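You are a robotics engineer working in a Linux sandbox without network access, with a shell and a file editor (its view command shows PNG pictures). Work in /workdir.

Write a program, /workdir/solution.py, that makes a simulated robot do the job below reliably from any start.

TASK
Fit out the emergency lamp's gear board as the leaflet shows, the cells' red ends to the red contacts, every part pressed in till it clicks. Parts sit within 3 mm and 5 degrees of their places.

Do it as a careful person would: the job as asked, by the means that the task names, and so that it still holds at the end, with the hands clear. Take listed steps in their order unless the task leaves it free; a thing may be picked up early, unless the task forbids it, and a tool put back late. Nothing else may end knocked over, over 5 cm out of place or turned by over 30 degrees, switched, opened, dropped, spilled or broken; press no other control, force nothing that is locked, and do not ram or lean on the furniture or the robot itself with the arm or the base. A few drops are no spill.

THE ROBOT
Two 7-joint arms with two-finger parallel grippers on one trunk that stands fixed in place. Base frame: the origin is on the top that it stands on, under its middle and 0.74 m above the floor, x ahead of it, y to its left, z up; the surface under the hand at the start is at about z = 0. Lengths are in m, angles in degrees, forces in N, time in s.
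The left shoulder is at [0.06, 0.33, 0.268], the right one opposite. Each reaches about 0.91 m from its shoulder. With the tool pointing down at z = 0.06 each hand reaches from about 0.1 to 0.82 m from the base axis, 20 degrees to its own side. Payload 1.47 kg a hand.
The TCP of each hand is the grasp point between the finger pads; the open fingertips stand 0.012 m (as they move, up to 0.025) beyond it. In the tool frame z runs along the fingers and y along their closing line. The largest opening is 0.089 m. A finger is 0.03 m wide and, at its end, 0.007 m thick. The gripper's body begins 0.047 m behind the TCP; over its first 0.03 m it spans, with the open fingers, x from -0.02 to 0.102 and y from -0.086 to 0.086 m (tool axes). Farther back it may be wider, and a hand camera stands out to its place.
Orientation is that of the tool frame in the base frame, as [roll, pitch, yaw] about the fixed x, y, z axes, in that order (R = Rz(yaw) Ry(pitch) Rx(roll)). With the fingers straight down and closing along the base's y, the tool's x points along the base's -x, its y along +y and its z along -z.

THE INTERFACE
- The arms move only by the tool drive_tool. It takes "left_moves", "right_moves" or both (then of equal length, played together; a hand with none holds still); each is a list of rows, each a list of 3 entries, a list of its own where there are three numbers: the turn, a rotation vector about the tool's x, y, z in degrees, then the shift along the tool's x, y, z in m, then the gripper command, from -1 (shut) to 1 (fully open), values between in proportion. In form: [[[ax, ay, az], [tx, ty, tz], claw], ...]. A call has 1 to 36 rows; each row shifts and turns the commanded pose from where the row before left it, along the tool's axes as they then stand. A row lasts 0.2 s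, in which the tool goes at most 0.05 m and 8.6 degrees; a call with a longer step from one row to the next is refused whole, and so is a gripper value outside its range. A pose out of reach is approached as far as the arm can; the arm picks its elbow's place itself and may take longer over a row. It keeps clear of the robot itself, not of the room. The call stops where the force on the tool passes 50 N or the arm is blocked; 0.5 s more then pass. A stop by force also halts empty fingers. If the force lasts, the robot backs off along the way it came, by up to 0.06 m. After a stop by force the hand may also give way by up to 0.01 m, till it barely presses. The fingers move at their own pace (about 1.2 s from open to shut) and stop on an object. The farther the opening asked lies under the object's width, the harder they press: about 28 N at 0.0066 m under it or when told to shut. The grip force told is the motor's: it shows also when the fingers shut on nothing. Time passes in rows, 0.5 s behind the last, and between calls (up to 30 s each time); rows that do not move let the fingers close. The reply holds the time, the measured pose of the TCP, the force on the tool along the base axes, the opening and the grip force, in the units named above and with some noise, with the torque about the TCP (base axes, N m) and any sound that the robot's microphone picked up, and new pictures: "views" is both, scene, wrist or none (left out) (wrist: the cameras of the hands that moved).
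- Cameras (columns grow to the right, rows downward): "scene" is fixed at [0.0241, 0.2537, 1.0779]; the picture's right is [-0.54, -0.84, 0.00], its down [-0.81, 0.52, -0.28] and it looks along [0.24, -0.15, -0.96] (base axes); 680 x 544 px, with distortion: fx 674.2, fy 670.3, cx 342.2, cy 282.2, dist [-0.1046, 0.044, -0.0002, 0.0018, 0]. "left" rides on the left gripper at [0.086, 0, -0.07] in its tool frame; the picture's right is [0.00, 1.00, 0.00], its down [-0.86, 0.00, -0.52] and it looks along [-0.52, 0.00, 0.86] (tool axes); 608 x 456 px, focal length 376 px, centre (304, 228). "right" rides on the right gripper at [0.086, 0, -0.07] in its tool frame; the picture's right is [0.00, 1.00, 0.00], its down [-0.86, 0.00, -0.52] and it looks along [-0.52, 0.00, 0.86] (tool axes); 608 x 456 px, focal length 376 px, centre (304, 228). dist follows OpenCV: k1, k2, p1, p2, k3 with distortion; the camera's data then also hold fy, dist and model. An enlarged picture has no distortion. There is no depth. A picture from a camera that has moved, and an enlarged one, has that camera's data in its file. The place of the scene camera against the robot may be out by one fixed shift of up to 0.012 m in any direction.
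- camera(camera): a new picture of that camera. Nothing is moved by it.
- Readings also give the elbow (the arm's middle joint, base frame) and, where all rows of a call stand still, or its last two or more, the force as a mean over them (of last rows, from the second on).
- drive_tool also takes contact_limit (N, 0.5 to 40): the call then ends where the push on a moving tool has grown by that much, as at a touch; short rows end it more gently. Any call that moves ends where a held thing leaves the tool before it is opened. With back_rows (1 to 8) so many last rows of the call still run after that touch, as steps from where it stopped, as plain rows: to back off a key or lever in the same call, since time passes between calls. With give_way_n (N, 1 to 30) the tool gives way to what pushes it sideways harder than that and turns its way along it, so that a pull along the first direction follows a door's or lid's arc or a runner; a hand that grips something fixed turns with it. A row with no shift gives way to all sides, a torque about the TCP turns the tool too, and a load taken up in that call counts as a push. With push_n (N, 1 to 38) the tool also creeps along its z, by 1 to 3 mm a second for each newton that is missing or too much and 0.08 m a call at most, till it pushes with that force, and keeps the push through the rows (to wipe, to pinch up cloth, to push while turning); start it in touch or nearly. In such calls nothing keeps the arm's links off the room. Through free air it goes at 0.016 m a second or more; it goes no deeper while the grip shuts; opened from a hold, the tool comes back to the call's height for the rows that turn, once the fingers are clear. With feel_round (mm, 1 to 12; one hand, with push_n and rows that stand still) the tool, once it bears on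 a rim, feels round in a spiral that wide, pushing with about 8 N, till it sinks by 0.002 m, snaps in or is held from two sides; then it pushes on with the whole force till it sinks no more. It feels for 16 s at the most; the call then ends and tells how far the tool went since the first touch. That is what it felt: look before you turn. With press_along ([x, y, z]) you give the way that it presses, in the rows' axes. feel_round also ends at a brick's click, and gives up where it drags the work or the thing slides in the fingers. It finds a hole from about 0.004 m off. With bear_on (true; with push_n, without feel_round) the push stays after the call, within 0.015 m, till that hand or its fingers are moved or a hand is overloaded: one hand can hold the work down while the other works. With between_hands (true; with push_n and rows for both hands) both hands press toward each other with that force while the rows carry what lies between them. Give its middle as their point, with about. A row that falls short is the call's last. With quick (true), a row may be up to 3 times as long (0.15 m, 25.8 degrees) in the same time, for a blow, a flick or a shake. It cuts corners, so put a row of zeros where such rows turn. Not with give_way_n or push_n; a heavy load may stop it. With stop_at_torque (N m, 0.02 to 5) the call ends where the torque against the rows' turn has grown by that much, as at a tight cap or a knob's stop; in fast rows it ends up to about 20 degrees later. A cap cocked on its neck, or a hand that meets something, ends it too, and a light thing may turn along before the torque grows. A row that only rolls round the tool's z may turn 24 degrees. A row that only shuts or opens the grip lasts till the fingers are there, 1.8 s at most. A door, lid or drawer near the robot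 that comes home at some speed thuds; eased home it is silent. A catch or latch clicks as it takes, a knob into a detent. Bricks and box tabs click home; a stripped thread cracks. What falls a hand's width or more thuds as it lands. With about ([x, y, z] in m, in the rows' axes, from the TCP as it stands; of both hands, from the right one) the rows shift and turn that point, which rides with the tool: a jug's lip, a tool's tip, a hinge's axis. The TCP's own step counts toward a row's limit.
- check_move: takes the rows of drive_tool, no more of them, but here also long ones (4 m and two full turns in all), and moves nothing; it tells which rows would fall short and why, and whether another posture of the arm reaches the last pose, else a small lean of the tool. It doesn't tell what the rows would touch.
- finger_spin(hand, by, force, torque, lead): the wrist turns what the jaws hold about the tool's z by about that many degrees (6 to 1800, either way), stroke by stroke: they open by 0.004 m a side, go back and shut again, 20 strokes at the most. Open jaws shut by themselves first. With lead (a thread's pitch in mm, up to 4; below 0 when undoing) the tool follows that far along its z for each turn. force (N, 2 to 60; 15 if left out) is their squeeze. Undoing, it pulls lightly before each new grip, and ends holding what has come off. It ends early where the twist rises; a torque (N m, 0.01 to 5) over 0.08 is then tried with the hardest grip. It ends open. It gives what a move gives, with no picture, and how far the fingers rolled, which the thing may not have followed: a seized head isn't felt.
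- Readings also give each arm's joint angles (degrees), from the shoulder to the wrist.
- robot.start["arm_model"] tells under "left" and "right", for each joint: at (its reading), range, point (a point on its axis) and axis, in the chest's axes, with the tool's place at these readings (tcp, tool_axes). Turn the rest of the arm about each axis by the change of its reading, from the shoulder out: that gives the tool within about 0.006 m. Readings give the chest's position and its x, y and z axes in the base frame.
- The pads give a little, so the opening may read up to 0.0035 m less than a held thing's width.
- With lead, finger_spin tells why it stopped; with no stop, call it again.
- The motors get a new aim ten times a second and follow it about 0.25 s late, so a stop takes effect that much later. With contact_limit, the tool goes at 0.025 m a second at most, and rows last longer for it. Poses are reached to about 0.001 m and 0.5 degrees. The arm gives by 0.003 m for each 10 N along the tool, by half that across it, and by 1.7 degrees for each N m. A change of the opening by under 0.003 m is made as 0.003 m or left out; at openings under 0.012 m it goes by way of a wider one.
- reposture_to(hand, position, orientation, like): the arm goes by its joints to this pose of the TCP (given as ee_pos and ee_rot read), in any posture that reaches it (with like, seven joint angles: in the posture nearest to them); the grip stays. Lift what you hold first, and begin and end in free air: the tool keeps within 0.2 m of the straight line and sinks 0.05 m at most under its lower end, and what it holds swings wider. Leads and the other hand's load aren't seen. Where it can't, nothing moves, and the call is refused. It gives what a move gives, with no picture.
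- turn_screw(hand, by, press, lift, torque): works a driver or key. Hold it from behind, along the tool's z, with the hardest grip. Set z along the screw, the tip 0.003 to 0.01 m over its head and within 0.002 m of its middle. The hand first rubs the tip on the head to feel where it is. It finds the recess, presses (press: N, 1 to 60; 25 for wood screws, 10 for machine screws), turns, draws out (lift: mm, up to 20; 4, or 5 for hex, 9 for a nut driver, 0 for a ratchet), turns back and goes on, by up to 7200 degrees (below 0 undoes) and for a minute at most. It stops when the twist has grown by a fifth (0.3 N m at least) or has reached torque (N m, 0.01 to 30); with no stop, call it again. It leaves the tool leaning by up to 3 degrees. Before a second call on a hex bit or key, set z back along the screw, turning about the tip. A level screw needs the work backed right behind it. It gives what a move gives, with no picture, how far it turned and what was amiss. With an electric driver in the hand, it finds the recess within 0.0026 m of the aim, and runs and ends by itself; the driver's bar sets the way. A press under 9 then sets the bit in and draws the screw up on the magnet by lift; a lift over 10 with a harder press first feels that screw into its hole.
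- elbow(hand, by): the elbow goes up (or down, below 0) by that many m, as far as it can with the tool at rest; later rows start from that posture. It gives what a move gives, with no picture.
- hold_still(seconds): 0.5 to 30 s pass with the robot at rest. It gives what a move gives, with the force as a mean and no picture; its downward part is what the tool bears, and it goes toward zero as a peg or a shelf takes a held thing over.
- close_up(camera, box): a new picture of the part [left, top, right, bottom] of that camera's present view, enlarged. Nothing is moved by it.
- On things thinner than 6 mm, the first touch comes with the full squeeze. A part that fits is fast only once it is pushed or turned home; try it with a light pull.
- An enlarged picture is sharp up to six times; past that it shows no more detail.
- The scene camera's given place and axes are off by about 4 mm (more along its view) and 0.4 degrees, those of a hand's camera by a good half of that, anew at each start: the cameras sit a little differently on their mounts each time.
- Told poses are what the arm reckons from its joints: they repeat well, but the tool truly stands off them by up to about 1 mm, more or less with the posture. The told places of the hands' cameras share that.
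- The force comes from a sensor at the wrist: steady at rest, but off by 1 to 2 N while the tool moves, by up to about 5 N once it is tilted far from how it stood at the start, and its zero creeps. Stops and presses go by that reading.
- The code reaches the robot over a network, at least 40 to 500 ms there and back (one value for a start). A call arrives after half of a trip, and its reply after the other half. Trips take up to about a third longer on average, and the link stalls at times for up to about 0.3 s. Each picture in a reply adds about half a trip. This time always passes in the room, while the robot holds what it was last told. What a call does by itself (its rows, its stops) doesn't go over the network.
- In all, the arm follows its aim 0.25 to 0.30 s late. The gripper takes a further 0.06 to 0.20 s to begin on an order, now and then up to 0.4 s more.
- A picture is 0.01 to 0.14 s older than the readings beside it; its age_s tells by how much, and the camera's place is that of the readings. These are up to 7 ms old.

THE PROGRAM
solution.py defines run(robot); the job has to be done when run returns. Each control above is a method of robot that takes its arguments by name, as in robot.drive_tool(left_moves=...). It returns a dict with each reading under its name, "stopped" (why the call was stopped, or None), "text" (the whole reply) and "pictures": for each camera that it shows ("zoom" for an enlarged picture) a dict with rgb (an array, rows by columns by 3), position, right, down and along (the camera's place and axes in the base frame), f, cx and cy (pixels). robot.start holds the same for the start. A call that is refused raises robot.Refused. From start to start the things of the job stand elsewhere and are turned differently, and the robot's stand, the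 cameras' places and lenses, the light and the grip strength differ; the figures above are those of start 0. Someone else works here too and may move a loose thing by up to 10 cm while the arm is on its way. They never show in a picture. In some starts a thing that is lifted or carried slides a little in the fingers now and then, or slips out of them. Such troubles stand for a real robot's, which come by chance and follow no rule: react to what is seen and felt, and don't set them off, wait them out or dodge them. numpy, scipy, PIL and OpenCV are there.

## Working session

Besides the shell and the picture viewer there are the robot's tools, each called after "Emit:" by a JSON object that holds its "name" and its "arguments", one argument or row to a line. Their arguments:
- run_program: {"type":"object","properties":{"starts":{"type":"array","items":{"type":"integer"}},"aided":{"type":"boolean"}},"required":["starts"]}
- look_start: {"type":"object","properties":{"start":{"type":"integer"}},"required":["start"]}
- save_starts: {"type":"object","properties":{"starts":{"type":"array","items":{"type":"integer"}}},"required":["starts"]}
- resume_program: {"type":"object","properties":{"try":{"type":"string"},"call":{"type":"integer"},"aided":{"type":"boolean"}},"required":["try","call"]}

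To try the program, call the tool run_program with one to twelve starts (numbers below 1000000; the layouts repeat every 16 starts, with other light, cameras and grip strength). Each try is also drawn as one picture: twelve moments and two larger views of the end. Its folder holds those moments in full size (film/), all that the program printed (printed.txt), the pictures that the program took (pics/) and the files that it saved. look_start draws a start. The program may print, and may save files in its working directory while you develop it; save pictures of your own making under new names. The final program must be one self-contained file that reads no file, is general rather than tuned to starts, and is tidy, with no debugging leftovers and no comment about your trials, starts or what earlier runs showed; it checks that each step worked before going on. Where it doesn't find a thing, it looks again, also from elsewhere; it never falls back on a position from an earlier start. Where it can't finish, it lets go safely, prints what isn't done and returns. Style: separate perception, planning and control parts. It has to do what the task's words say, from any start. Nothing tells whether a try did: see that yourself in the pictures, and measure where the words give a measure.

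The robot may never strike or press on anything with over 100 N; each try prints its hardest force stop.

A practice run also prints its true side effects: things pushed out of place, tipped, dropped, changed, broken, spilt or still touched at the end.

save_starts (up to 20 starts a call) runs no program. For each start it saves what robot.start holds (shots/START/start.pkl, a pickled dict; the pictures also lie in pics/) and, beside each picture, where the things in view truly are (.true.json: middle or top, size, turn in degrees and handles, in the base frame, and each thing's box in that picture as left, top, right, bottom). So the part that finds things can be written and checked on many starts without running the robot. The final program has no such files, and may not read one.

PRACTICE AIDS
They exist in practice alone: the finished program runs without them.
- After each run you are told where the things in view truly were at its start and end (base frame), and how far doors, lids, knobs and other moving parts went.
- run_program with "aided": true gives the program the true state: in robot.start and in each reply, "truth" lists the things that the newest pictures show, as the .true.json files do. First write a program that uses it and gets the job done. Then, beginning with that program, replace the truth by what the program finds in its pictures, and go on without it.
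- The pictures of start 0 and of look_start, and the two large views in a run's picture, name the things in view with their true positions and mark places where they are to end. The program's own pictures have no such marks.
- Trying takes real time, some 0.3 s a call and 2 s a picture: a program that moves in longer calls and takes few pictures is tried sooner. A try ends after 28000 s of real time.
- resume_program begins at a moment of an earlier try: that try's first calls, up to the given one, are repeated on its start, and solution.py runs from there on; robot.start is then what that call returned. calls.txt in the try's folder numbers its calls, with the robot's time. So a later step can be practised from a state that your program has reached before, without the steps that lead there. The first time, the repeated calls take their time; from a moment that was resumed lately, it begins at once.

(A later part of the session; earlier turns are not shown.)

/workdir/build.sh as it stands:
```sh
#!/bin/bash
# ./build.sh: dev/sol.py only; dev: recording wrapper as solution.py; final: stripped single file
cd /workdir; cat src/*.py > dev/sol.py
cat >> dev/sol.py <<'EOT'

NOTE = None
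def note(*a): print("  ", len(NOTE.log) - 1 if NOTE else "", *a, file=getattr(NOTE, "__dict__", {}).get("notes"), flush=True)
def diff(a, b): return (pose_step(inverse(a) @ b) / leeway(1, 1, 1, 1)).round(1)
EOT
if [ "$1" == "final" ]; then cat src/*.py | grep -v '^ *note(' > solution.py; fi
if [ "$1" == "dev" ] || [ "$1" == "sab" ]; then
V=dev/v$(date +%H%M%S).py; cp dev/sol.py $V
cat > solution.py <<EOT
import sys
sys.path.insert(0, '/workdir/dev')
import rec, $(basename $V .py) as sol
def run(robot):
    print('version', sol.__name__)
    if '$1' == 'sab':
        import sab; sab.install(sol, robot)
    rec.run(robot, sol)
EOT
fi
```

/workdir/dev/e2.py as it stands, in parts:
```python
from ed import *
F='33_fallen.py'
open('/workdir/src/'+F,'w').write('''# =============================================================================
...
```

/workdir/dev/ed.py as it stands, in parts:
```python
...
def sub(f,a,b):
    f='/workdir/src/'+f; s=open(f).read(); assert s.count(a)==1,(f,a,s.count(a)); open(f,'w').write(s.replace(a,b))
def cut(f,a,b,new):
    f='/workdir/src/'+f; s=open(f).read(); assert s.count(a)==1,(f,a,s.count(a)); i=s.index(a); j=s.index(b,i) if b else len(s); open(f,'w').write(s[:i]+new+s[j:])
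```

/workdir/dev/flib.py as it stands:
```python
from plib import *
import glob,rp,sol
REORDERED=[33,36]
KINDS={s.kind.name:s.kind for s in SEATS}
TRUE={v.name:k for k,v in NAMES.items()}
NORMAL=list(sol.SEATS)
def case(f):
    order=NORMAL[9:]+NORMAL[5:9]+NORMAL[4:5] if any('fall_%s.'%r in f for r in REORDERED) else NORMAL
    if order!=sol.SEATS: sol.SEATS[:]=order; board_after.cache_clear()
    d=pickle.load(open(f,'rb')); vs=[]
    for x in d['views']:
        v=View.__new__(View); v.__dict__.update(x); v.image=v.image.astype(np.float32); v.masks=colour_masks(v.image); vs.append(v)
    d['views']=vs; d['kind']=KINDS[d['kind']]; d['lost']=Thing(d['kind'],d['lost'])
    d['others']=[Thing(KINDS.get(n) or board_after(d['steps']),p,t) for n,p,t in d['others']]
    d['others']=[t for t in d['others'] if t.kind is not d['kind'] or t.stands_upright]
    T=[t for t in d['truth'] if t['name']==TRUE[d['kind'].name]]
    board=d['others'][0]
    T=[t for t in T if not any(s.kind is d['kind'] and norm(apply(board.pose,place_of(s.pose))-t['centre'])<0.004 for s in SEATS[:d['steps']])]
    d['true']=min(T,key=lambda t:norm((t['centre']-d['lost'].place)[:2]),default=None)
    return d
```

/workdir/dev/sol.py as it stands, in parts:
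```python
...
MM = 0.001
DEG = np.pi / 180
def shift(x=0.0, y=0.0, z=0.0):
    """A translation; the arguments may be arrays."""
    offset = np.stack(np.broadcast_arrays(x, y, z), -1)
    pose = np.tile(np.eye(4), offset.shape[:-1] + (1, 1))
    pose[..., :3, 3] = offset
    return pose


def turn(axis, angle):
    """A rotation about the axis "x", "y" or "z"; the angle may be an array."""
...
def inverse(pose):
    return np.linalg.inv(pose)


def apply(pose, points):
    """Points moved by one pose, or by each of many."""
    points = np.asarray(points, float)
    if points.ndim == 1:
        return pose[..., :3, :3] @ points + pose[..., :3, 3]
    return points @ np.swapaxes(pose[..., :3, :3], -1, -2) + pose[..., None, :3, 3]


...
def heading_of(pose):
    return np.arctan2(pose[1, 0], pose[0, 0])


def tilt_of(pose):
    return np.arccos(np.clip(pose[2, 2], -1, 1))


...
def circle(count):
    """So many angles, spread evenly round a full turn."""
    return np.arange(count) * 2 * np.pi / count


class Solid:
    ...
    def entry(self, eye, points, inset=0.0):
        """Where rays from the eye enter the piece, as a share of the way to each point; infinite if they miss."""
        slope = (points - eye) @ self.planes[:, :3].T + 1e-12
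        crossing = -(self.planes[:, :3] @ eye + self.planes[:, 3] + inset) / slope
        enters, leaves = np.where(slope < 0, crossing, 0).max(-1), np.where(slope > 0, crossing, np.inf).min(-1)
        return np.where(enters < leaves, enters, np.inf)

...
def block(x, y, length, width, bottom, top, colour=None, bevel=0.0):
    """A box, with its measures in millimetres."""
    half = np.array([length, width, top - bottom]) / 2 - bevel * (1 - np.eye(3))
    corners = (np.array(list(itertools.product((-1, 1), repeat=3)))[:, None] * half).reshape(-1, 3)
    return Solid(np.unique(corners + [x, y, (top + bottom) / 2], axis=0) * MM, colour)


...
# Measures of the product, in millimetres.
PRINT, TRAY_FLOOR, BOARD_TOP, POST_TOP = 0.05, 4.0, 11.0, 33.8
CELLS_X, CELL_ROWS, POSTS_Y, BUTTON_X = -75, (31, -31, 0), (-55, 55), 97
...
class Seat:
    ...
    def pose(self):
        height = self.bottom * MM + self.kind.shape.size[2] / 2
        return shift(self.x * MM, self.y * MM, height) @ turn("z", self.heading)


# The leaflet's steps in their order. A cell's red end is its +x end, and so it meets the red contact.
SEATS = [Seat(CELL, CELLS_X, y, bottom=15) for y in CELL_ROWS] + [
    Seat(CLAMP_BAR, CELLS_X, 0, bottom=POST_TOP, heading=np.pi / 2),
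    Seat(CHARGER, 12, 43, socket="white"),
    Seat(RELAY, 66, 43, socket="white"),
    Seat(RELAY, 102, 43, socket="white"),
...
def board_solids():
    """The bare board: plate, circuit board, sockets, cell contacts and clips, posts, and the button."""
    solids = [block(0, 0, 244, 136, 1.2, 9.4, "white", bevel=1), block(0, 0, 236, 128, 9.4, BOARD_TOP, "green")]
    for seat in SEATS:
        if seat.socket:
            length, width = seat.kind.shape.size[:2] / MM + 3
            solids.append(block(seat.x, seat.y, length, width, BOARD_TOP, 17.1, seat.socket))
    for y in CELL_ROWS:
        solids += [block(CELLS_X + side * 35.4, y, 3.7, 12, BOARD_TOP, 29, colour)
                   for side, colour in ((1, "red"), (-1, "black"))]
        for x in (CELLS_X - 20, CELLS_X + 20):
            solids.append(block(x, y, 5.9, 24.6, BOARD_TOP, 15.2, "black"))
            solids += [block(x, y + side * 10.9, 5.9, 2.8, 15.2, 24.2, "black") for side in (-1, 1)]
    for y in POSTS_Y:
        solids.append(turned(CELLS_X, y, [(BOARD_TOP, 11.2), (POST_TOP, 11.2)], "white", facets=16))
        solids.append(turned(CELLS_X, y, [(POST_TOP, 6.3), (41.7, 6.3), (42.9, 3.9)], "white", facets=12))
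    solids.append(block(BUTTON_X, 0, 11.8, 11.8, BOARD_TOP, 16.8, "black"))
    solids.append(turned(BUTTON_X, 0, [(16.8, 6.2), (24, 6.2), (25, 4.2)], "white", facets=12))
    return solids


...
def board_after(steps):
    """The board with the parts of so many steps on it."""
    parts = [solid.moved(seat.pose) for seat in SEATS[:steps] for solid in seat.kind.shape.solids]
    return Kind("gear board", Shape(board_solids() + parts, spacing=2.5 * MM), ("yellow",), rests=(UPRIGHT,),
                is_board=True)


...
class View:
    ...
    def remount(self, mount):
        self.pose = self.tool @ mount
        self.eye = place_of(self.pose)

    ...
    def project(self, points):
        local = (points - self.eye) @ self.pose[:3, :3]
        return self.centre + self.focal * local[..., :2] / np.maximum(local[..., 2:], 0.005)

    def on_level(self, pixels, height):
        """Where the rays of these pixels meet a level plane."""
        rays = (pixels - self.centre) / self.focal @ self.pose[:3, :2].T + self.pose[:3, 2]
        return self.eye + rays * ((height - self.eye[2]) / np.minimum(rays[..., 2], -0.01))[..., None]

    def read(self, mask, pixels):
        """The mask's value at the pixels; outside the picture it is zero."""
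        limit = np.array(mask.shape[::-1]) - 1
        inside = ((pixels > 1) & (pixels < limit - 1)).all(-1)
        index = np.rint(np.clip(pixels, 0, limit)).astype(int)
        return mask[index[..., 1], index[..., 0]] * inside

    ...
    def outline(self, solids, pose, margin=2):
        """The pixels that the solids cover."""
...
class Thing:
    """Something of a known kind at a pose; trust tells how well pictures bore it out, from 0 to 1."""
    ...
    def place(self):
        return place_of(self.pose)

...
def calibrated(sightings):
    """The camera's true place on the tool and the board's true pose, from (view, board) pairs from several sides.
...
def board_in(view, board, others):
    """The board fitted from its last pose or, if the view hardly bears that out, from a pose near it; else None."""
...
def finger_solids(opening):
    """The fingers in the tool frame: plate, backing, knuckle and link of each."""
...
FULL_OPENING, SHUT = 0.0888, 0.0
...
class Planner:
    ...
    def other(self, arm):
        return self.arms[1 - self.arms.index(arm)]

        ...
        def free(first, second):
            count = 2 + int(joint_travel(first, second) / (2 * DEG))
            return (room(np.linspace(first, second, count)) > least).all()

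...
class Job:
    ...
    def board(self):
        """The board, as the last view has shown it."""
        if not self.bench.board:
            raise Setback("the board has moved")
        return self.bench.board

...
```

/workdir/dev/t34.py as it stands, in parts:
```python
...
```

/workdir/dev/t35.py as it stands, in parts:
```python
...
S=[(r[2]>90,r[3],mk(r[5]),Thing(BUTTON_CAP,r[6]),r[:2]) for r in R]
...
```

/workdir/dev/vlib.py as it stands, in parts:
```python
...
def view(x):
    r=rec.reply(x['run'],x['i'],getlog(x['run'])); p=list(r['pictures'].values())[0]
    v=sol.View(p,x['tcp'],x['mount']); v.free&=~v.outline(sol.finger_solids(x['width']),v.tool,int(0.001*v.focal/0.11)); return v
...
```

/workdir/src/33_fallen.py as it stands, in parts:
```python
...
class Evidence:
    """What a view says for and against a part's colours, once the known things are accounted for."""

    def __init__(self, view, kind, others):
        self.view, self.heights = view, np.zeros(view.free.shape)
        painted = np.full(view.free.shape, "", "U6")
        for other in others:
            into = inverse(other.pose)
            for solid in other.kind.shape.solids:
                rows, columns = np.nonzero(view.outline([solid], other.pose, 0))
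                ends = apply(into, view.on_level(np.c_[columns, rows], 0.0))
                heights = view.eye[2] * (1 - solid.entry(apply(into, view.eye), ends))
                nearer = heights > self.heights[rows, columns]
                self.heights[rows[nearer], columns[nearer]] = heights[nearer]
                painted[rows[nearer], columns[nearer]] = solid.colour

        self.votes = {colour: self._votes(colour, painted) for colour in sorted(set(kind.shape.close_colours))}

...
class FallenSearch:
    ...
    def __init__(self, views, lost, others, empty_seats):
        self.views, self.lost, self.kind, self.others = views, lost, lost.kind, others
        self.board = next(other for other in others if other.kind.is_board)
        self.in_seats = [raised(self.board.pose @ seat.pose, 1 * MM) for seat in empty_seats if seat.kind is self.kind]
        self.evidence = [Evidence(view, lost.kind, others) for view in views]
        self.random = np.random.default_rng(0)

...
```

```bash
cd /workdir; cat dev/t34.py; echo ------; cat dev/t35.py; echo -----; cat dev/t28.py; echo ----; cat dev/ed.py; echo; grep -n "cap" runs/044_start104/notes.txt | head -80
```

```text
"""cap end unevenness in recorded pictures"""
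import os; os.environ['OMP_NUM_THREADS']='1'; os.environ['OPENBLAS_NUM_THREADS']='1'
from flib import *
import rec, json
from multiprocessing import Pool
cv2.setNumThreads(1); sol.note=lambda *a: None
def jview(f,mount=CAMERA_MOUNT):
    p=json.load(open(f[:-4]+'.json')); p['rgb']=cv2.imread(f)[:,:,::-1].copy()
    R=np.transpose([p[a] for a in ('right','down','along')])@CAMERA_MOUNT[:3,:3].T
    wb=WhiteBalance(); wb.take_in(p['rgb'])
    return View(p,np.array(p['position'])-R@CAMERA_MOUNT[:3,3],mount,wb.gains)
def one(run):
    log=rec.getlog(run); out=[]; last=None
    files=sorted(glob.glob(rec.folder(run)+'/pics/*.png'),key=lambda f:int(f.split('/')[-1].split('_')[0]))[3:]; k=0
    if len(files)!=sum(len(e[2]["pictures"]) for e in log[1:] if isinstance(e[2],dict)): return []
    for i,e in enumerate(log[1:],1):
        if not isinstance(e[2],dict): continue
        for cam in e[2]['pictures']:
            f=files[k]; k+=1
            T=[t for t in e[2].get('truth') or [] if t['name']=='test button cap']
            if not T or cam=='zoom': continue
            T=T[0]; p=e[2]['pictures'][cam]; c=np.array(T['centre']); d=c-p['position']
            if T['tilt'] not in range(0,6) and T['tilt'] not in range(175,181) or c[2]>0.012: continue
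            z=d@p['along']
            if z<0.05 or z>0.42 or abs(d@p['right'])>0.7*z or not -0.55*z<d@p['down']<0.15*z: continue
            v=jview(f); t=Thing(BUTTON_CAP,shift(*c)); 
            t=judged(v,t,v.masks,[])
            if t.trust>0.4: out.append((run,i,T['tilt'],round(z,2),round(t.trust,2),v,t))
    res=[]
    for *a,v,t in out:
        u=v.project(t.place).round().astype(int); 
        if min(u)<30: continue
        v.image=v.image[u[1]-30:u[1]+30,u[0]-30:u[0]+30].copy(); v.centre=v.centre-(u-30); v.free=np.ones(v.image.shape[:2],bool); v.masks={}
        res.append((*a,v.__dict__,t.pose))
    return res
if __name__=='__main__':
    runs=[f'{int(f[14:17])}.{f.split("start")[1]}' for f in sorted(glob.glob('/workdir/runs/03[3-8]_start*')+glob.glob('/workdir/runs/040_start*')) if glob.glob(f+'/rec.pkl')]
    R=sum(Pool(2).map(one,runs,1),[]); pickle.dump(R,open('../data/caps.pkl','wb')); print(len(R),sum(r[2]>90 for r in R))
------
from t34 import *
R=pickle.load(open('../data/caps.pkl','rb'))
def mk(d):
    v=View.__new__(View); v.__dict__.update(d); return v
S=[(r[2]>90,r[3],mk(r[5]),Thing(BUTTON_CAP,r[6]),r[:2]) for r in R]
F='/workdir/runs/044_start104/pics/'
for n in ('491','494','562','566','628','631'):
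    v=jview(F+n+'_right.png'); ts=detect(v,[BUTTON_CAP]); ts=[t for t in ts if abs(v.project(t.place)[0]-304)<60]
    if ts: S.append((True,round(v.depth(ts[0].place),2),v,ts[0],n))
def uneven(view,pose,r=5*MM):
    x,y=np.mgrid[-r:r:11j,-r:r:11j].reshape(2,-1); k=np.hypot(x,y)<=r*1.01; x,y=x[k],y[k]
    P=apply(pose,np.c_[x,y,0*x+7*MM])
    b=cv2.remap(view.image,view.project(P)[None].astype(np.float32),None,cv2.INTER_LINEAR)[0].mean(1)
    A=np.c_[x/r,y/r,np.ones(len(x))]; res=b-A@np.linalg.lstsq(A,b,rcond=None)[0]
    return res.std()/b.mean(), np.abs(res).mean()/b.mean()
if __name__=='__main__':
  for r in (4*MM,5*MM):
    for lo,hi in ((0,0.2),(0.2,0.28),(0.28,0.45)):
        for h in (0,1):
            u=np.array([uneven(v,t.pose,r) for hh,z,v,t,_ in S if hh==h and lo<z<=hi]).reshape(-1,2)
            if len(u): print(r,lo,hi,'hole' if h else 'plain',len(u),np.percentile(u[:,0],[0,10,50,90,99,100]).round(3),np.percentile(u[:,1],[0,10,50,90,99,100]).round(3))
-----
import os; os.environ['OMP_NUM_THREADS']='1'; os.environ['OPENBLAS_NUM_THREADS']='1'
from flib import *
from multiprocessing import Pool
cv2.setNumThreads(1)
def one(f):
    notes=[]; sol.note=lambda *a: notes.append(' '.join(map(str,a)))
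    d=case(f); t0=time.time(); r=FallenSearch(d['views'],d['lost'],d['others'],sol.SEATS[d['steps']:]).best(); T=d['true']
    e=(r.place-T['centre'])*1000 if r and T else np.zeros(3)
    bad= not r or not T or norm(e)>2.5 or d['kind'] is not CELL and abs(tilt_of(r.pose)/DEG-T['tilt'])>6 and not (d['kind'] is CLAMP_BAR and abs(180-tilt_of(r.pose)/DEG-T['tilt'])<6)
    return bad, time.time()-t0, ' '.join(map(str,[f[19:-4],d['kind'].name[:8],notes[-1][7:],'true',T and ((np.array(T['centre'])*1000).round(),T['yaw'],T['tilt']),'lost',(d['lost'].place*1000).round(),'got',r and (e.round(1),round(heading_of(r.pose)/DEG),round(tilt_of(r.pose)/DEG))])).replace('array','')
if __name__=='__main__':
    fs=sorted(sum([glob.glob('/workdir/data/fall_'+a+'*') for a in sys.argv[1:] if a!='-v'],[]))
    R=Pool(2).map(one,fs,4)
    for b,t,s in R:
        if b or '-v' in sys.argv: print(s,'BAD'*bool(b))
    print(sum(bool(r[0]) for r in R),'bad of',len(R),'mean time',np.mean([r[1] for r in R]).round(1))
----
G,P,V,B,R,L,C,J='10_geometry.py 20_product.py 30_perception.py 35_bench.py 40_robot.py 45_planner.py 50_control.py 60_job.py'.split()
def sub(f,a,b):
    f='/workdir/src/'+f; s=open(f).read(); assert s.count(a)==1,(f,a,s.count(a)); open(f,'w').write(s.replace(a,b))
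def cut(f,a,b,new):
    f='/workdir/src/'+f; s=open(f).read(); assert s.count(a)==1,(f,a,s.count(a)); i=s.index(a); j=s.index(b,i) if b else len(s); open(f,'w').write(s[:i]+new+s[j:])
grep: runs/044_start104/notes.txt: No such file or directory
```

```bash
cd /workdir; cat runs/044_start104/printed.txt; cd dev; cat > _e.py <<'E'
from t35 import *
F='/workdir/runs/044_start104/pics/'
tiles=[]
for hh,z,v,t,n in S[-6:]:
    u=v.project(t.place)
    print(n,z,(t.place*1000).round(1),round(tilt_of(t.pose)/DEG),round(t.trust,2))
    M=np.array([[5,0,150-5*u[0]],[0,5,150-5*u[1]]],float)
    im=cv2.warpAffine(np.clip(v.image,0,255).astype(np.uint8),M,(300,300),flags=cv2.INTER_CUBIC)
    for p in v.project(t.corners): cv2.circle(im,tuple(np.rint(M@np.r_[p,1]).astype(int)),1,(255,0,0),-1)
    tiles.append(im)
tiles+= [np.zeros_like(tiles[0])]*(6-len(tiles))
cv2.imwrite('../pics/a.png',np.vstack([np.hstack(tiles[:3]),np.hstack(tiles[3:])])[:,:,::-1])
E
python _e.py
```

```text
Setback with the cell: it slipped out of the fingers.
1. The cell is home.
2. The cell is home.
Setback with the cell: no grasp reaches it.
3. The cell is home.
4. The clamp bar is home.
5. The charger module is home.
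6. The relay is home.
7. The relay is home.
8. The mains fuse is home.
9. The battery fuse is home.
Setback with the button cap: it is not in its seat.
Setback with the button cap: it doesn't go into its seat.
Setback with the button cap: it doesn't go into its seat.
Setback with the button cap: it slipped out of the fingers.
Setback with the button cap: it is nowhere to be seen.
Setback with the button cap: it is not where it seemed to be.
Setback with the button cap: it is nowhere to be seen.
Setback with the button cap: it is nowhere to be seen.
Setback with the button cap: it is not where it seemed to be.
Setback with the button cap: no free way for the left arm.
Setback with the button cap: no free way for the left arm.
Setback with the button cap: it is nowhere to be seen.
Setback with the button cap: it is nowhere to be seen.
Not done: button cap, medium terminal block, wide terminal block, narrow terminal block
491 0.16 [154.4 101.7   7.3] 0 0.59
494 0.18 [154.4 101.3   7.9] 1 0.61
562 0.18 [154.   26.4   8.2] 0 0.65
566 0.18 [153.7  26.6   7.8] 0 0.67
628 0.18 [404.  -72.7   8.4] 0 0.78
631 0.18 [403.8 -72.8   8.2] 0 0.68
```

View /workdir/pics/a.png

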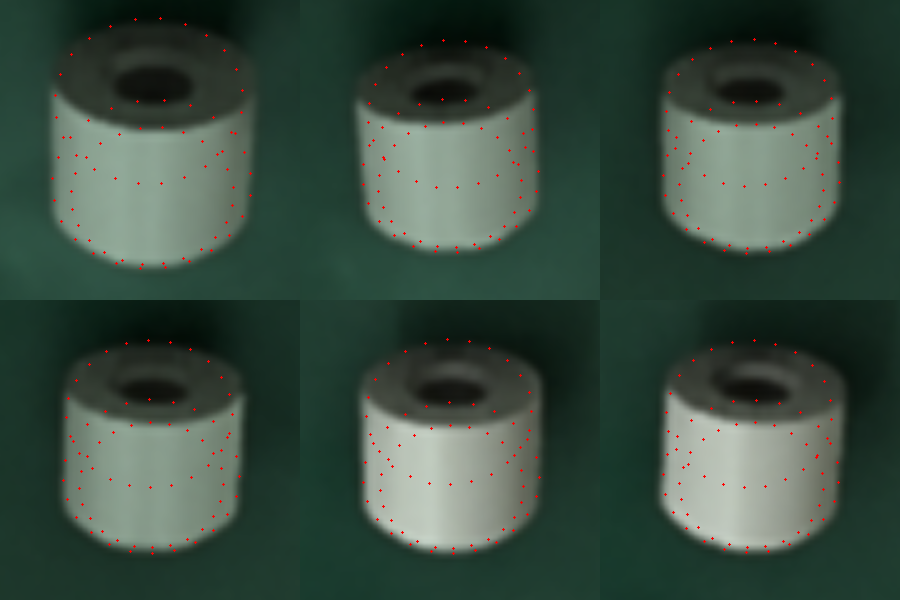

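```bash
cd /workdir/dev; cat > _e.py <<'E'
from t35 import *
def ring(view,pose,r,z=7):
    P=apply(pose,np.c_[r*np.cos(circle(12)),r*np.sin(circle(12)),np.full(12,z)]*MM)
    return view.read(view.image.sum(-1),view.project(P))
def m1(v,p):
    b=np.concatenate([ring(v,p,r) for r in (1.5,3,4.2)]); return b.std()/b.mean()
def m2(v,p):
    return np.concatenate([ring(v,p,r) for r in (1,2.5)]).min()/np.median(ring(v,p,5))
for f in (m1,m2):
  for lo,hi in ((0,0.2),(0.2,0.28),(0.28,0.45)):
    for h in (0,1):
        u=np.array([f(v,t.pose) for hh,z,v,t,_ in S if hh==h and lo<z<=hi])
        if len(u): print(f.__name__,lo,hi,'hole' if h else 'plain',len(u),np.percentile(u,[0,1,10,50,90,99,100]).round(3))
for hh,z,v,t,n in S:
    if hh: print(n,z,round(m1(v,t.pose),3),round(m2(v,t.pose),2),round(t.trust,2),(t.place[2]*1000).round(1),round(tilt_of(t.pose)/DEG))
E
python _e.py
```

```text
m1 0 0.2 plain 185 [0.003 0.003 0.004 0.007 0.011 0.014 0.018]
m1 0 0.2 hole 38 [0.034 0.035 0.082 0.439 0.578 0.617 0.617]
m1 0.2 0.28 plain 34 [0.003 0.003 0.004 0.006 0.01  0.015 0.017]
m1 0.2 0.28 hole 43 [0.396 0.438 0.539 0.582 0.621 0.687 0.717]
m1 0.28 0.45 plain 40 [0.003 0.003 0.004 0.007 0.011 0.014 0.014]
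m2 0 0.2 plain 185 [0.959 0.966 0.974 0.987 0.995 0.999 1.002]
m2 0 0.2 hole 38 [0.124 0.126 0.138 0.207 0.897 0.979 0.982]
m2 0.2 0.28 plain 34 [0.972 0.973 0.978 0.989 0.995 0.997 0.997]
m2 0.2 0.28 hole 43 [0.072 0.077 0.102 0.122 0.153 0.259 0.312]
m2 0.28 0.45 plain 40 [0.962 0.964 0.976 0.986 0.994 0.997 0.997]
('33.59', 61) 0.23 0.591 0.08 0.0 10.0 1
('33.59', 64) 0.24 0.53 0.12 0.0 10.3 1
('33.59', 69) 0.21 0.717 0.07 0.0 11.2 0
('33.59', 76) 0.24 0.396 0.31 0.0 9.3 0
('33.59', 132) 0.23 0.565 0.16 0.0 10.6 1
('33.59', 135) 0.23 0.568 0.14 0.0 10.0 1
('33.59', 137) 0.23 0.607 0.12 0.0 8.9 0
('33.59', 197) 0.18 0.592 0.14 0.0 10.9 1
('33.59', 200) 0.23 0.612 0.12 0.0 9.8 1
('33.59', 203) 0.23 0.585 0.13 0.0 10.2 1
('33.59', 206) 0.23 0.579 0.12 0.0 10.6 1
('33.59', 256) 0.18 0.41 0.2 0.0 11.6 1
('33.59', 259) 0.18 0.452 0.15 0.0 11.7 1
('33.59', 301) 0.18 0.415 0.23 0.0 11.6 1
('33.59', 304) 0.18 0.437 0.23 0.0 11.5 1
('33.59', 348) 0.18 0.447 0.2 0.0 11.7 1
('33.59', 351) 0.23 0.552 0.11 0.0 10.6 1
('33.59', 354) 0.23 0.621 0.12 0.0 9.9 1
('33.59', 357) 0.23 0.645 0.1 0.0 9.8 1
('33.59', 426) 0.18 0.617 0.14 0.0 10.8 1
('33.59', 429) 0.23 0.605 0.12 0.0 9.9 1
('33.59', 432) 0.23 0.575 0.14 0.0 9.9 1
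('33.59', 436) 0.23 0.607 0.11 0.0 10.2 1
('33.59', 483) 0.18 0.439 0.2 0.0 11.2 1
('33.59', 486) 0.18 0.411 0.25 0.0 11.9 1
('33.59', 528) 0.18 0.434 0.2 0.0 11.5 1
('33.59', 531) 0.18 0.406 0.21 0.0 11.7 1
('33.59', 573) 0.18 0.443 0.23 0.0 11.3 1
('33.59', 576) 0.18 0.435 0.26 0.0 11.9 1
('33.59', 618) 0.18 0.419 0.24 0.0 11.4 1
('33.59', 621) 0.18 0.431 0.25 0.0 11.7 1
('33.59', 663) 0.23 0.582 0.14 0.0 10.9 1
('33.59', 666) 0.23 0.585 0.13 0.0 10.1 1
('33.59', 671) 0.23 0.621 0.09 0.0 10.2 1
('33.59', 722) 0.18 0.617 0.13 0.0 10.8 1
('33.59', 725) 0.23 0.608 0.12 0.0 9.8 1
('33.59', 728) 0.23 0.63 0.11 0.0 10.1 1
('33.59', 731) 0.23 0.577 0.11 0.0 10.1 1
('33.59', 784) 0.18 0.466 0.18 0.0 11.6 1
('33.59', 787) 0.18 0.439 0.24 0.0 11.6 1
('33.59', 829) 0.18 0.419 0.24 0.0 11.3 1
('33.59', 832) 0.18 0.415 0.22 0.0 11.4 1
('33.59', 874) 0.18 0.442 0.26 0.0 11.4 1
('33.59', 877) 0.18 0.419 0.27 0.0 11.6 1
('33.59', 919) 0.18 0.497 0.18 0.0 11.5 1
('33.59', 922) 0.23 0.553 0.12 0.0 10.7 1
('33.59', 925) 0.23 0.576 0.16 0.0 10.1 1
('33.59', 929) 0.23 0.592 0.12 0.0 10.1 1
('33.59', 995) 0.18 0.602 0.12 0.0 10.7 1
('33.76', 155) 0.18 0.572 0.13 0.0 7.7 0
('33.76', 158) 0.23 0.589 0.1 0.0 8.8 1
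('33.76', 161) 0.23 0.558 0.13 0.0 8.3 0
('33.76', 164) 0.23 0.495 0.19 0.0 8.7 1
('33.76', 213) 0.18 0.524 0.13 0.0 8.1 0
('33.76', 216) 0.18 0.52 0.18 0.0 8.2 0
('33.76', 258) 0.18 0.525 0.14 0.0 8.0 0
('33.76', 261) 0.23 0.541 0.13 0.0 8.6 1
('33.76', 264) 0.23 0.627 0.12 0.0 8.2 0
('33.76', 267) 0.23 0.586 0.12 0.0 8.6 1
('33.76', 311) 0.18 0.536 0.15 0.0 8.2 0
('33.76', 314) 0.23 0.59 0.11 0.0 9.0 1
('33.76', 317) 0.23 0.576 0.12 0.0 8.5 0
('33.76', 320) 0.23 0.526 0.16 0.0 8.8 1
('33.76', 365) 0.18 0.505 0.15 0.0 7.8 0
('33.76', 368) 0.23 0.547 0.14 0.0 8.7 1
('33.76', 371) 0.23 0.61 0.11 0.0 8.1 0
('33.76', 374) 0.23 0.579 0.13 0.0 8.6 1
('33.76', 422) 0.18 0.524 0.15 0.0 8.1 0
('33.76', 425) 0.23 0.573 0.12 0.0 8.8 1
('33.76', 428) 0.23 0.589 0.13 0.0 8.3 1
('33.76', 431) 0.23 0.539 0.14 0.0 8.8 1
('33.76', 480) 0.18 0.53 0.16 0.0 8.1 0
('33.76', 483) 0.23 0.548 0.14 0.0 8.6 1
('33.76', 486) 0.23 0.584 0.13 0.0 8.3 0
('33.76', 489) 0.23 0.576 0.13 0.0 8.7 0
491 0.16 0.057 0.9 0.59 7.3 0
494 0.18 0.06 0.91 0.61 7.9 1
562 0.18 0.036 0.97 0.65 8.2 0
566 0.18 0.034 0.98 0.67 7.8 0
628 0.18 0.102 0.88 0.78 8.4 0
631 0.18 0.091 0.9 0.68 8.2 0
```

```bash
cd /workdir; ls runs/044_start104/pics | grep png | sed -n '1,400p' | awk -F_ '$1>=440 && $1<=640' | tr '\n' ' '; echo; sed -n '462,500p' runs/044_start104/calls.txt | cut -c1-260; cat dev/mont2.py
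```

```text
442_zoom.png 447_left.png 451_zoom.png 458_left.png 462_left.png 465_left.png 468_left.png 471_left.png 481_zoom.png 491_right.png 494_right.png 498_zoom.png 503_right.png 506_zoom.png 517_right.png 520_zoom.png 530_right.png 533_zoom.png 544_right.png 547_zoom.png 562_right.png 566_right.png 570_zoom.png 575_right.png 578_zoom.png 582_right.png 585_zoom.png 596_right.png 599_zoom.png 609_right.png 612_zoom.png 628_right.png 631_right.png 635_zoom.png 640_right.png 
462 859.8 s drive_tool
463 861.4 s drive_tool
464 862.5 s drive_tool
465 864.1 s drive_tool
466 866.6 s drive_tool
467 867.0 s close_up
468 868.6 s drive_tool
469 870.3 s drive_tool
470 873.6 s drive_tool
471 874.8 s drive_tool
472 878.2 s drive_tool
473 879.3 s drive_tool
474 882.7 s drive_tool
475 883.8 s drive_tool
476 885.4 s drive_tool
477 886.5 s drive_tool
478 888.0 s drive_tool
479 890.6 s drive_tool
480 891.1 s close_up
481 892.8 s drive_tool
482 894.5 s drive_tool
483 897.8 s drive_tool
484 898.9 s drive_tool
485 902.2 s drive_tool
486 903.4 s drive_tool
487 906.7 s drive_tool
488 907.8 s drive_tool
489 909.5 s drive_tool
490 910.6 s drive_tool
491 912.1 s drive_tool
492 914.6 s drive_tool
493 915.1 s close_up
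494 916.8 s drive_tool
495 918.4 s drive_tool
496 921.7 s drive_tool
497 922.9 s drive_tool
498 926.4 s drive_tool
499 927.6 s drive_tool
500 930.9 s drive_tool
import sys,cv2,numpy as np,glob,rec
n=sys.argv[1]; ims=[]
for i in sys.argv[2:]:
    f=glob.glob(rec.folder(n)+f'/pics/{int(i):03d}_*.png')[0]
    im=cv2.resize(cv2.imread(f),(456,342),interpolation=cv2.INTER_AREA); cv2.putText(im,str(i),(5,20),0,0.7,(255,255,255),2); ims.append(im)
c=4
while len(ims)%c: ims.append(ims[0]*0)
cv2.imwrite('/workdir/pics/a.png',np.vstack([np.hstack(ims[i:i+c]) for i in range(0,len(ims),c)]))
```

```bash
cd /workdir/dev; python mont2.py 44.104 465 468 471 481 491 494 498 503 506 562 566 570
```

```text
(no output)
```

View /workdir/pics/a.png

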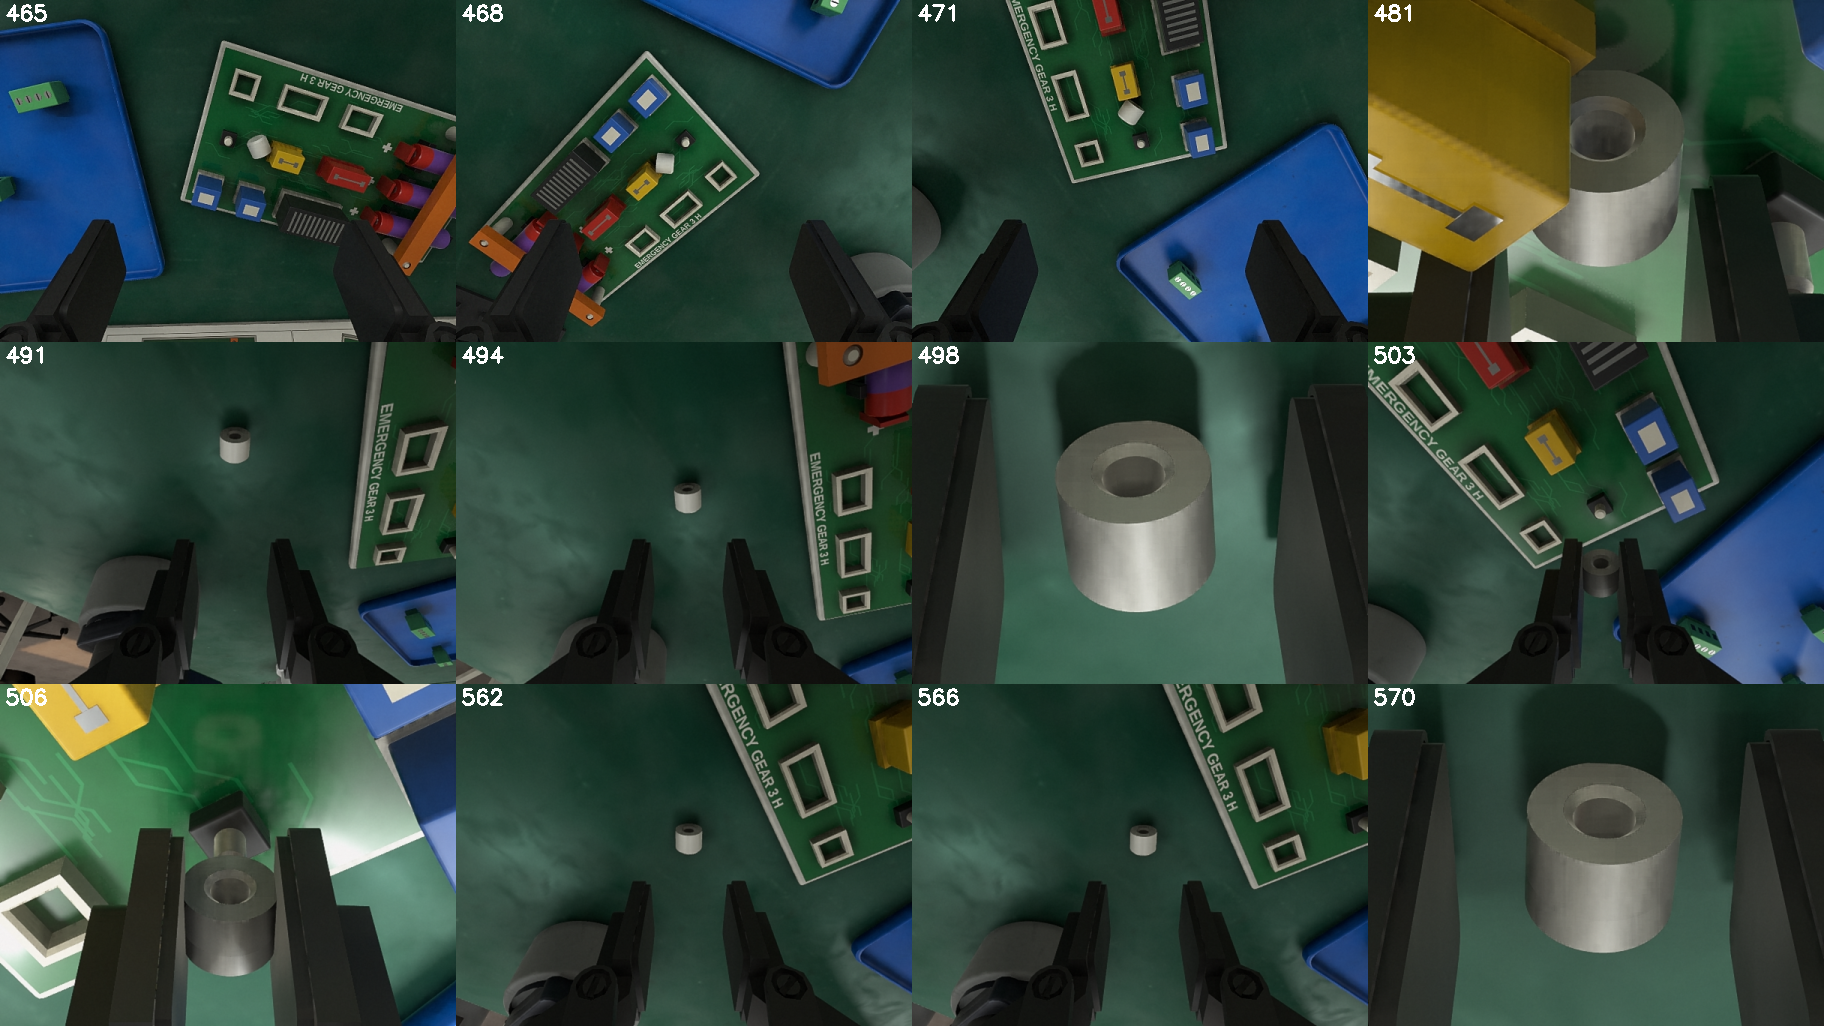

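```bash
cd /workdir/dev; cat flib.py | head -60; cat > _e.py <<'E'
from t34 import *
F='/workdir/runs/044_start104/pics/'
tiles=[]
for n in ('657','660','663'):
    v=jview(F+n+'_right.png'); u=v.project(np.array([0.219,0.002,0.021]))
    M=np.array([[4,0,200-4*u[0]],[0,4,200-4*u[1]]],float)
    im=cv2.warpAffine(np.clip(v.image,0,255).astype(np.uint8),M,(400,400),flags=cv2.INTER_CUBIC)
    tiles.append(im)
cv2.imwrite('../pics/a.png',np.hstack(tiles)[:,:,::-1])
E
python _e.py; ls ../runs/044_start104/; ls ../runs/044_start104/pics | grep png | awk -F_ '$1>=640' | tr '\n' ' '
```

```text
from plib import *
import glob,rp,sol
REORDERED=[33,36]
KINDS={s.kind.name:s.kind for s in SEATS}
TRUE={v.name:k for k,v in NAMES.items()}
NORMAL=list(sol.SEATS)
def case(f):
    order=NORMAL[9:]+NORMAL[5:9]+NORMAL[4:5] if any('fall_%s.'%r in f for r in REORDERED) else NORMAL
    if order!=sol.SEATS: sol.SEATS[:]=order; board_after.cache_clear()
    d=pickle.load(open(f,'rb')); vs=[]
    for x in d['views']:
        v=View.__new__(View); v.__dict__.update(x); v.image=v.image.astype(np.float32); v.masks=colour_masks(v.image); vs.append(v)
    d['views']=vs; d['kind']=KINDS[d['kind']]; d['lost']=Thing(d['kind'],d['lost'])
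    d['others']=[Thing(KINDS.get(n) or board_after(d['steps']),p,t) for n,p,t in d['others']]
    d['others']=[t for t in d['others'] if t.kind is not d['kind'] or t.stands_upright]
    T=[t for t in d['truth'] if t['name']==TRUE[d['kind'].name]]
    board=d['others'][0]
    T=[t for t in T if not any(s.kind is d['kind'] and norm(apply(board.pose,place_of(s.pose))-t['centre'])<0.004 for s in SEATS[:d['steps']])]
    d['true']=min(T,key=lambda t:norm((t['centre']-d['lost'].place)[:2]),default=None)
    return d
calls.txt
film
film.png
pics
printed.txt
solution.py
1000_left.png 1006_right.png 1011_left.png 1015_left.png 1018_left.png 1022_left.png 1025_left.png 1032_left.png 1040_left.png 1044_left.png 1047_left.png 1050_left.png 1056_right.png 1061_left.png 1066_left.png 1069_left.png 1075_right.png 1080_left.png 1083_left.png 1088_right.png 1091_right.png 1094_right.png 1099_left.png 1104_left.png 1108_right.png 1112_right.png 1116_right.png 1121_left.png 1125_left.png 1128_left.png 1133_right.png 1135_right.png 1140_left.png 1143_left.png 1148_right.png 1151_right.png 1154_right.png 1159_left.png 1163_left.png 1168_right.png 1171_right.png 1177_left.png 1180_left.png 1184_left.png 1186_left.png 1188_left.png 1193_left.png 1196_left.png 640_right.png 643_zoom.png 653_right.png 657_right.png 660_right.png 663_right.png 665_right.png 668_right.png 672_right.png 676_left.png 679_left.png 685_right.png 688_right.png 693_right.png 698_left.png 702_left.png 706_left.png 708_left.png 714_right.png 716_right.png 721_left.png 724_left.png 727_left.png 732_right.png 735_right.png 738_right.png 741_right.png 744_right.png 748_right.png 751_right.png 753_right.png 757_right.png 762_left.png 765_left.png 770_right.png 773_right.png 776_right.png 782_right.png 787_left.png 795_left.png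 804_left.png 808_left.png 813_left.png 817_left.png 820_left.png 825_right.png 828_right.png 831_right.png 836_left.png 840_left.png 845_right.png 851_left.png 854_left.png 857_left.png 860_left.png 864_left.png 868_left.png 874_right.png 879_left.png 882_left.png 884_left.png 888_left.png 892_left.png 898_right.png 903_left.png 906_left.png 911_right.png 914_right.png 919_left.png 924_right.png 929_left.png 934_left.png 938_left.png 942_left.png 946_left.png 950_left.png 957_right.png 961_right.png 966_right.png 971_right.png 974_right.png 978_right.png 981_right.png 985_right.png 987_right.png 990_right.png 995_left.png 
```

View /workdir/pics/a.png

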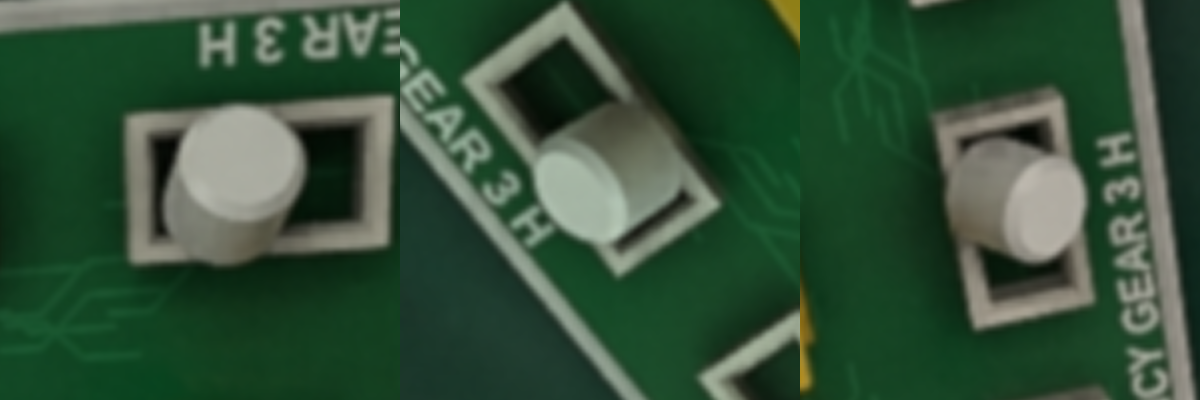

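```bash
cd /workdir/dev; cp -r ../src ../src_044; cat > t36.py <<'E'
"""start-104 cap cases as fall_ data"""
from t34 import *
F='/workdir/runs/044_start104/pics/'
def build(names,side,lost,true,tilt,tag):
    vs=[jview(F+f'{n}_{side}.png') for n in names]
    for v in vs: v.free&=~v.outline(finger_solids(FULL_OPENING),v.tool,5)
    b=Thing(board_after(9),shift(0.276,0.043)@turn('z',-106.5*DEG))
    s=[(v,board_in(v,b,[])) for v in vs]
    print([x and round(x.trust,2) for _,x in s])
    mount,b=calibrated(s)
    for v in vs: v.remount(mount)
    d=dict(views=[{k:(x.astype(np.float16) if k=='image' else x) for k,x in v.__dict__.items() if k!='masks'} for v in vs],kind='button cap',lost=shift(*lost),steps=9,others=[('gear board',b.pose,1.0)],truth=[dict(name='test button cap',centre=list(true),yaw=0,tilt=tilt)])
    pickle.dump(d,open(f'/workdir/data/fall_44.104_{tag}.pkl','wb'))
    print(b.place,heading_of(b.pose)/DEG)
    return b
seat=apply(shift(0.276,0.043)@turn('z',-106.5*DEG),[0.097,0,0.03])
build((657,660,663),'right',seat,(0.219,0.002,0.021),35,'socket')
build((465,468,471),'left',seat,(0.255,-0.028,0.019),90,'side')
E
python t36.py; python t28.py 44 -v; ls ../data | grep fall_ | cut -d. -f1 | sort | uniq -c; python t28.py 33 36 > /tmp/base_caps.txt; tail -30 /tmp/base_caps.txt
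```

```text
[np.float64(0.97), np.float64(0.95), np.float64(0.97)]
[0.2767 0.0447 0.    ] -106.06216239215645
[np.float64(0.98), np.float64(0.97), np.float64(0.98)]
[ 0.2767  0.0422 -0.    ] -106.44624775877944
44.104_side button c 0.97 1.0 0.88 true (([255., -28.,  19.]), 0, 90) lost [248. -50.  30.] got (([-1.2,  1.1, -0.3]), -65, 90) 
44.104_socket button c 0.01 0.91 -0.01 true (([219.,   2.,  21.]), 0, 35) lost [248. -50.  30.] got None BAD
1 bad of 2 mean time 2.9
     33 fall_26
      1 fall_27
      6 fall_32
    104 fall_33
     90 fall_36
      2 fall_38
     71 fall_40
      2 fall_44
33.41_0513 narrow t 0.01 0.68 -0.08 true (([ 168., -369.,    8.]), -121.0, 90) lost [149.  73.   0.] got None BAD
33.41_0695 narrow t -0.1 0.47 -0.17 true (([ 168., -369.,    8.]), -121.0, 90) lost [305. 151.  15.] got None BAD
33.41_0815 narrow t -0.15 0.58 -0.23 true (([ 168., -369.,    8.]), -121.0, 90) lost [316.  49.  15.] got None BAD
33.50_0202 medium t 0.62 0.74 0.57 true (([370.,  -8.,   8.]), -121.0, 90) lost [370.  -8.  10.] got (([-0.8, -0.6,  2.7]), -125, 86) BAD
33.50_0594 relay 0.02 1.0 0.01 true (([399.,  23.,  15.]), -30.0, 0) lost [405.  34.  27.] got None BAD
36.37_0374 mains fu 0.05 0.87 0.05 true (([258., -61.,  24.]), -99.0, 0) lost [258. -62.  73.] got (([-2.1,  0.1, -0. ]), 81, 8) BAD
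36.37_0414 mains fu 0.0 0.31 -0.08 true (([258., -61.,  24.]), -99.0, 0) lost [455. 309.  16.] got None BAD
36.37_0446 mains fu -0.02 0.3 -0.18 true (([258., -61.,  24.]), -99.0, 0) lost [425.  44.  16.] got None BAD
36.37_0535 mains fu -0.01 0.45 -0.1 true (([258., -61.,  24.]), -99.0, 0) lost [425.  44.  16.] got None BAD
36.37_0552 mains fu 0.04 0.5 0.02 true (([258., -61.,  24.]), -99.0, 0) lost [236. 144.  15.] got None BAD
36.37_0642 mains fu 0.05 0.46 -0.23 true (([258., -61.,  24.]), -99.0, 0) lost [236. 144.  15.] got None BAD
36.37_0721 mains fu -0.02 0.88 0.04 true (([258., -61.,  24.]), -99.0, 0) lost [266.  -2.  -0.] got (([ 0.6, -1.1, -0.7]), 81, 8) BAD
36.37_0805 mains fu -0.0 0.92 0.04 true (([258., -61.,  24.]), -99.0, 0) lost [ 249. -121.    0.] got (([-2.1,  0.1,  0.1]), 81, 8) BAD
36.37_0823 mains fu 0.06 0.52 -0.1 true (([258., -61.,  24.]), -99.0, 0) lost [239. 146.  15.] got None BAD
36.37_0873 mains fu 0.06 0.52 -0.04 true (([258., -61.,  24.]), -99.0, 0) lost [237. 123.  14.] got None BAD
36.38_0266 relay 0.38 0.56 0.31 true (([324., -41.,  15.]), -161.0, 124) lost [353.  22.  74.] got (([  4.6, -20.3,  10.4]), 144, 73) BAD
36.38_0274 relay 0.16 0.51 0.04 true (([324., -41.,  15.]), -161.0, 124) lost [329. -61.  25.] got None BAD
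36.38_0290 relay 0.16 0.51 0.12 true (([324., -41.,  15.]), -161.0, 124) lost [326. -46.  20.] got (([ 10.5, -16. ,   1.3]), 57, 115) BAD
36.38_0309 relay 0.15 0.6 0.03 true (([324., -41.,  15.]), -161.0, 124) lost [335. -58.  21.] got None BAD
36.38_0328 relay 0.05 0.38 -0.02 true (([324., -41.,  15.]), -161.0, 124) lost [ 258. -193.   20.] got None BAD
36.38_0346 relay 0.04 0.42 -0.0 true (([324., -41.,  15.]), -161.0, 124) lost [ 269. -225.   12.] got None BAD
36.38_0364 relay 0.04 0.32 -0.07 true (([324., -41.,  15.]), -161.0, 124) lost [ 258. -214.   13.] got None BAD
36.38_0402 relay 0.04 0.4 0.02 true (([324., -41.,  15.]), -161.0, 124) lost [ 285. -172.   16.] got None BAD
36.38_0431 relay 0.16 0.55 0.12 true (([324., -41.,  15.]), -161.0, 124) lost [326. -51.  19.] got (([  6.2, -18.3,   6.3]), 21, 122) BAD
36.42_0298 narrow t 0.48 0.5 0.38 true (([142., 148.,   8.]), -17.0, 90) lost [231.  63.  69.] got None BAD
36.42_0535 mains fu 0.13 0.72 0.11 true (([ 80., -14.,   7.]), -4.0, 90) lost [ 80. -14.   8.] got (([0.1, 0.3, 3.2]), -5, 91) BAD
36.45_0381 mains fu 0.06 0.84 0.02 true (([297.,  40.,  24.]), -78.0, 0) lost [298.  40.  38.] got (([-1.4,  0.4,  0.5]), -78, 10) BAD
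36.45_0464 mains fu 0.06 0.88 0.06 true (([297.,  40.,  24.]), -78.0, 0) lost [298.  40.  38.] got (([-1.2,  0.5,  0.9]), -78, 8) BAD
36.47_0374 mains fu 0.07 0.95 -0.01 true (([199., 157.,  24.]), 7.0, 0) lost [198. 157.  42.] got (([-0.6,  2.3,  0.6]), -173, 13) BAD
34 bad of 194 mean time 3.2
```

```bash
cd /workdir/dev; python t28.py 26 27 32 38 40 > /tmp/base_other.txt; tail -1 /tmp/base_other.txt; cat > _e.py <<'E'
from ed import *
FL='33_fallen.py'
sub(P,'''        return shift(self.x * MM, self.y * MM, height) @ turn("z", self.heading)
''','''        return shift(self.x * MM, self.y * MM, height) @ turn("z", self.heading)

    @property
    def mouth(self):
        """The dark opening of its socket."""
        length, width = self.kind.shape.size[:2] / MM - 3
        return block(self.x, self.y, length, width, SOCKET_TOP, SOCKET_TOP + PRINT, "black")
''')
sub(P,'PRINT, TRAY_FLOOR, BOARD_TOP, POST_TOP = 0.05, 4.0, 11.0, 33.8','PRINT, TRAY_FLOOR, BOARD_TOP, SOCKET_TOP, POST_TOP = 0.05, 4.0, 11.0, 17.1, 33.8')
sub(P,'BOARD_TOP, 17.1, seat.socket','BOARD_TOP, SOCKET_TOP, seat.socket')
cut(FL,'    def __init__(self, view, kind, others):','        self.votes = {','''    def __init__(self, view, kind, known_pieces):
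        self.view, self.heights = view, np.zeros(view.free.shape)
        painted = np.full(view.free.shape, "", "U6")
        for solid, pose in known_pieces:
            rows, columns = np.nonzero(view.outline([solid], pose, 0))
            ends = apply(inverse(pose), view.on_level(np.c_[columns, rows], 0.0))
            heights = view.eye[2] * (1 - solid.entry(apply(inverse(pose), view.eye), ends))
            nearer = heights > self.heights[rows, columns]
            self.heights[rows[nearer], columns[nearer]] = heights[nearer]
            painted[rows[nearer], columns[nearer]] = solid.colour

''')
sub(FL,'''        self.evidence = [Evidence(view, lost.kind, others) for view in views]
''','''        pieces = [(solid, other.pose) for other in others for solid in other.kind.shape.solids]
        pieces += [(seat.mouth, self.board.pose) for seat in empty_seats if seat.socket]
        self.evidence = [Evidence(view, lost.kind, pieces) for view in views]
''')
E
python _e.py; cd ..; ./build.sh; cd dev; python t28.py 44 -v;  python t28.py 33 36 > /tmp/new_caps.txt; python t28.py 26 27 32 38 40 > /tmp/new_other.txt; for k in caps other; do diff <(cut -d' ' -f1 /tmp/base_$k.txt) <(cut -d' ' -f1 /tmp/new_$k.txt); done
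```

```text
9 bad of 113 mean time 2.7
44.104_side button c 0.95 1.0 0.88 true (([255., -28.,  19.]), 0, 90) lost [248. -50.  30.] got (([-1.2,  1.1, -0.3]), -66, 90) 
44.104_socket button c 0.74 0.97 0.7 true (([219.,   2.,  21.]), 0, 35) lost [248. -50.  30.] got (([ 0.8,  1.6, -0.8]), -132, 26) BAD
1 bad of 2 mean time 2.1
Still running in the background as job /tmp/bash_jobs.1000/f313e880d1a1 (pid 16055).
```

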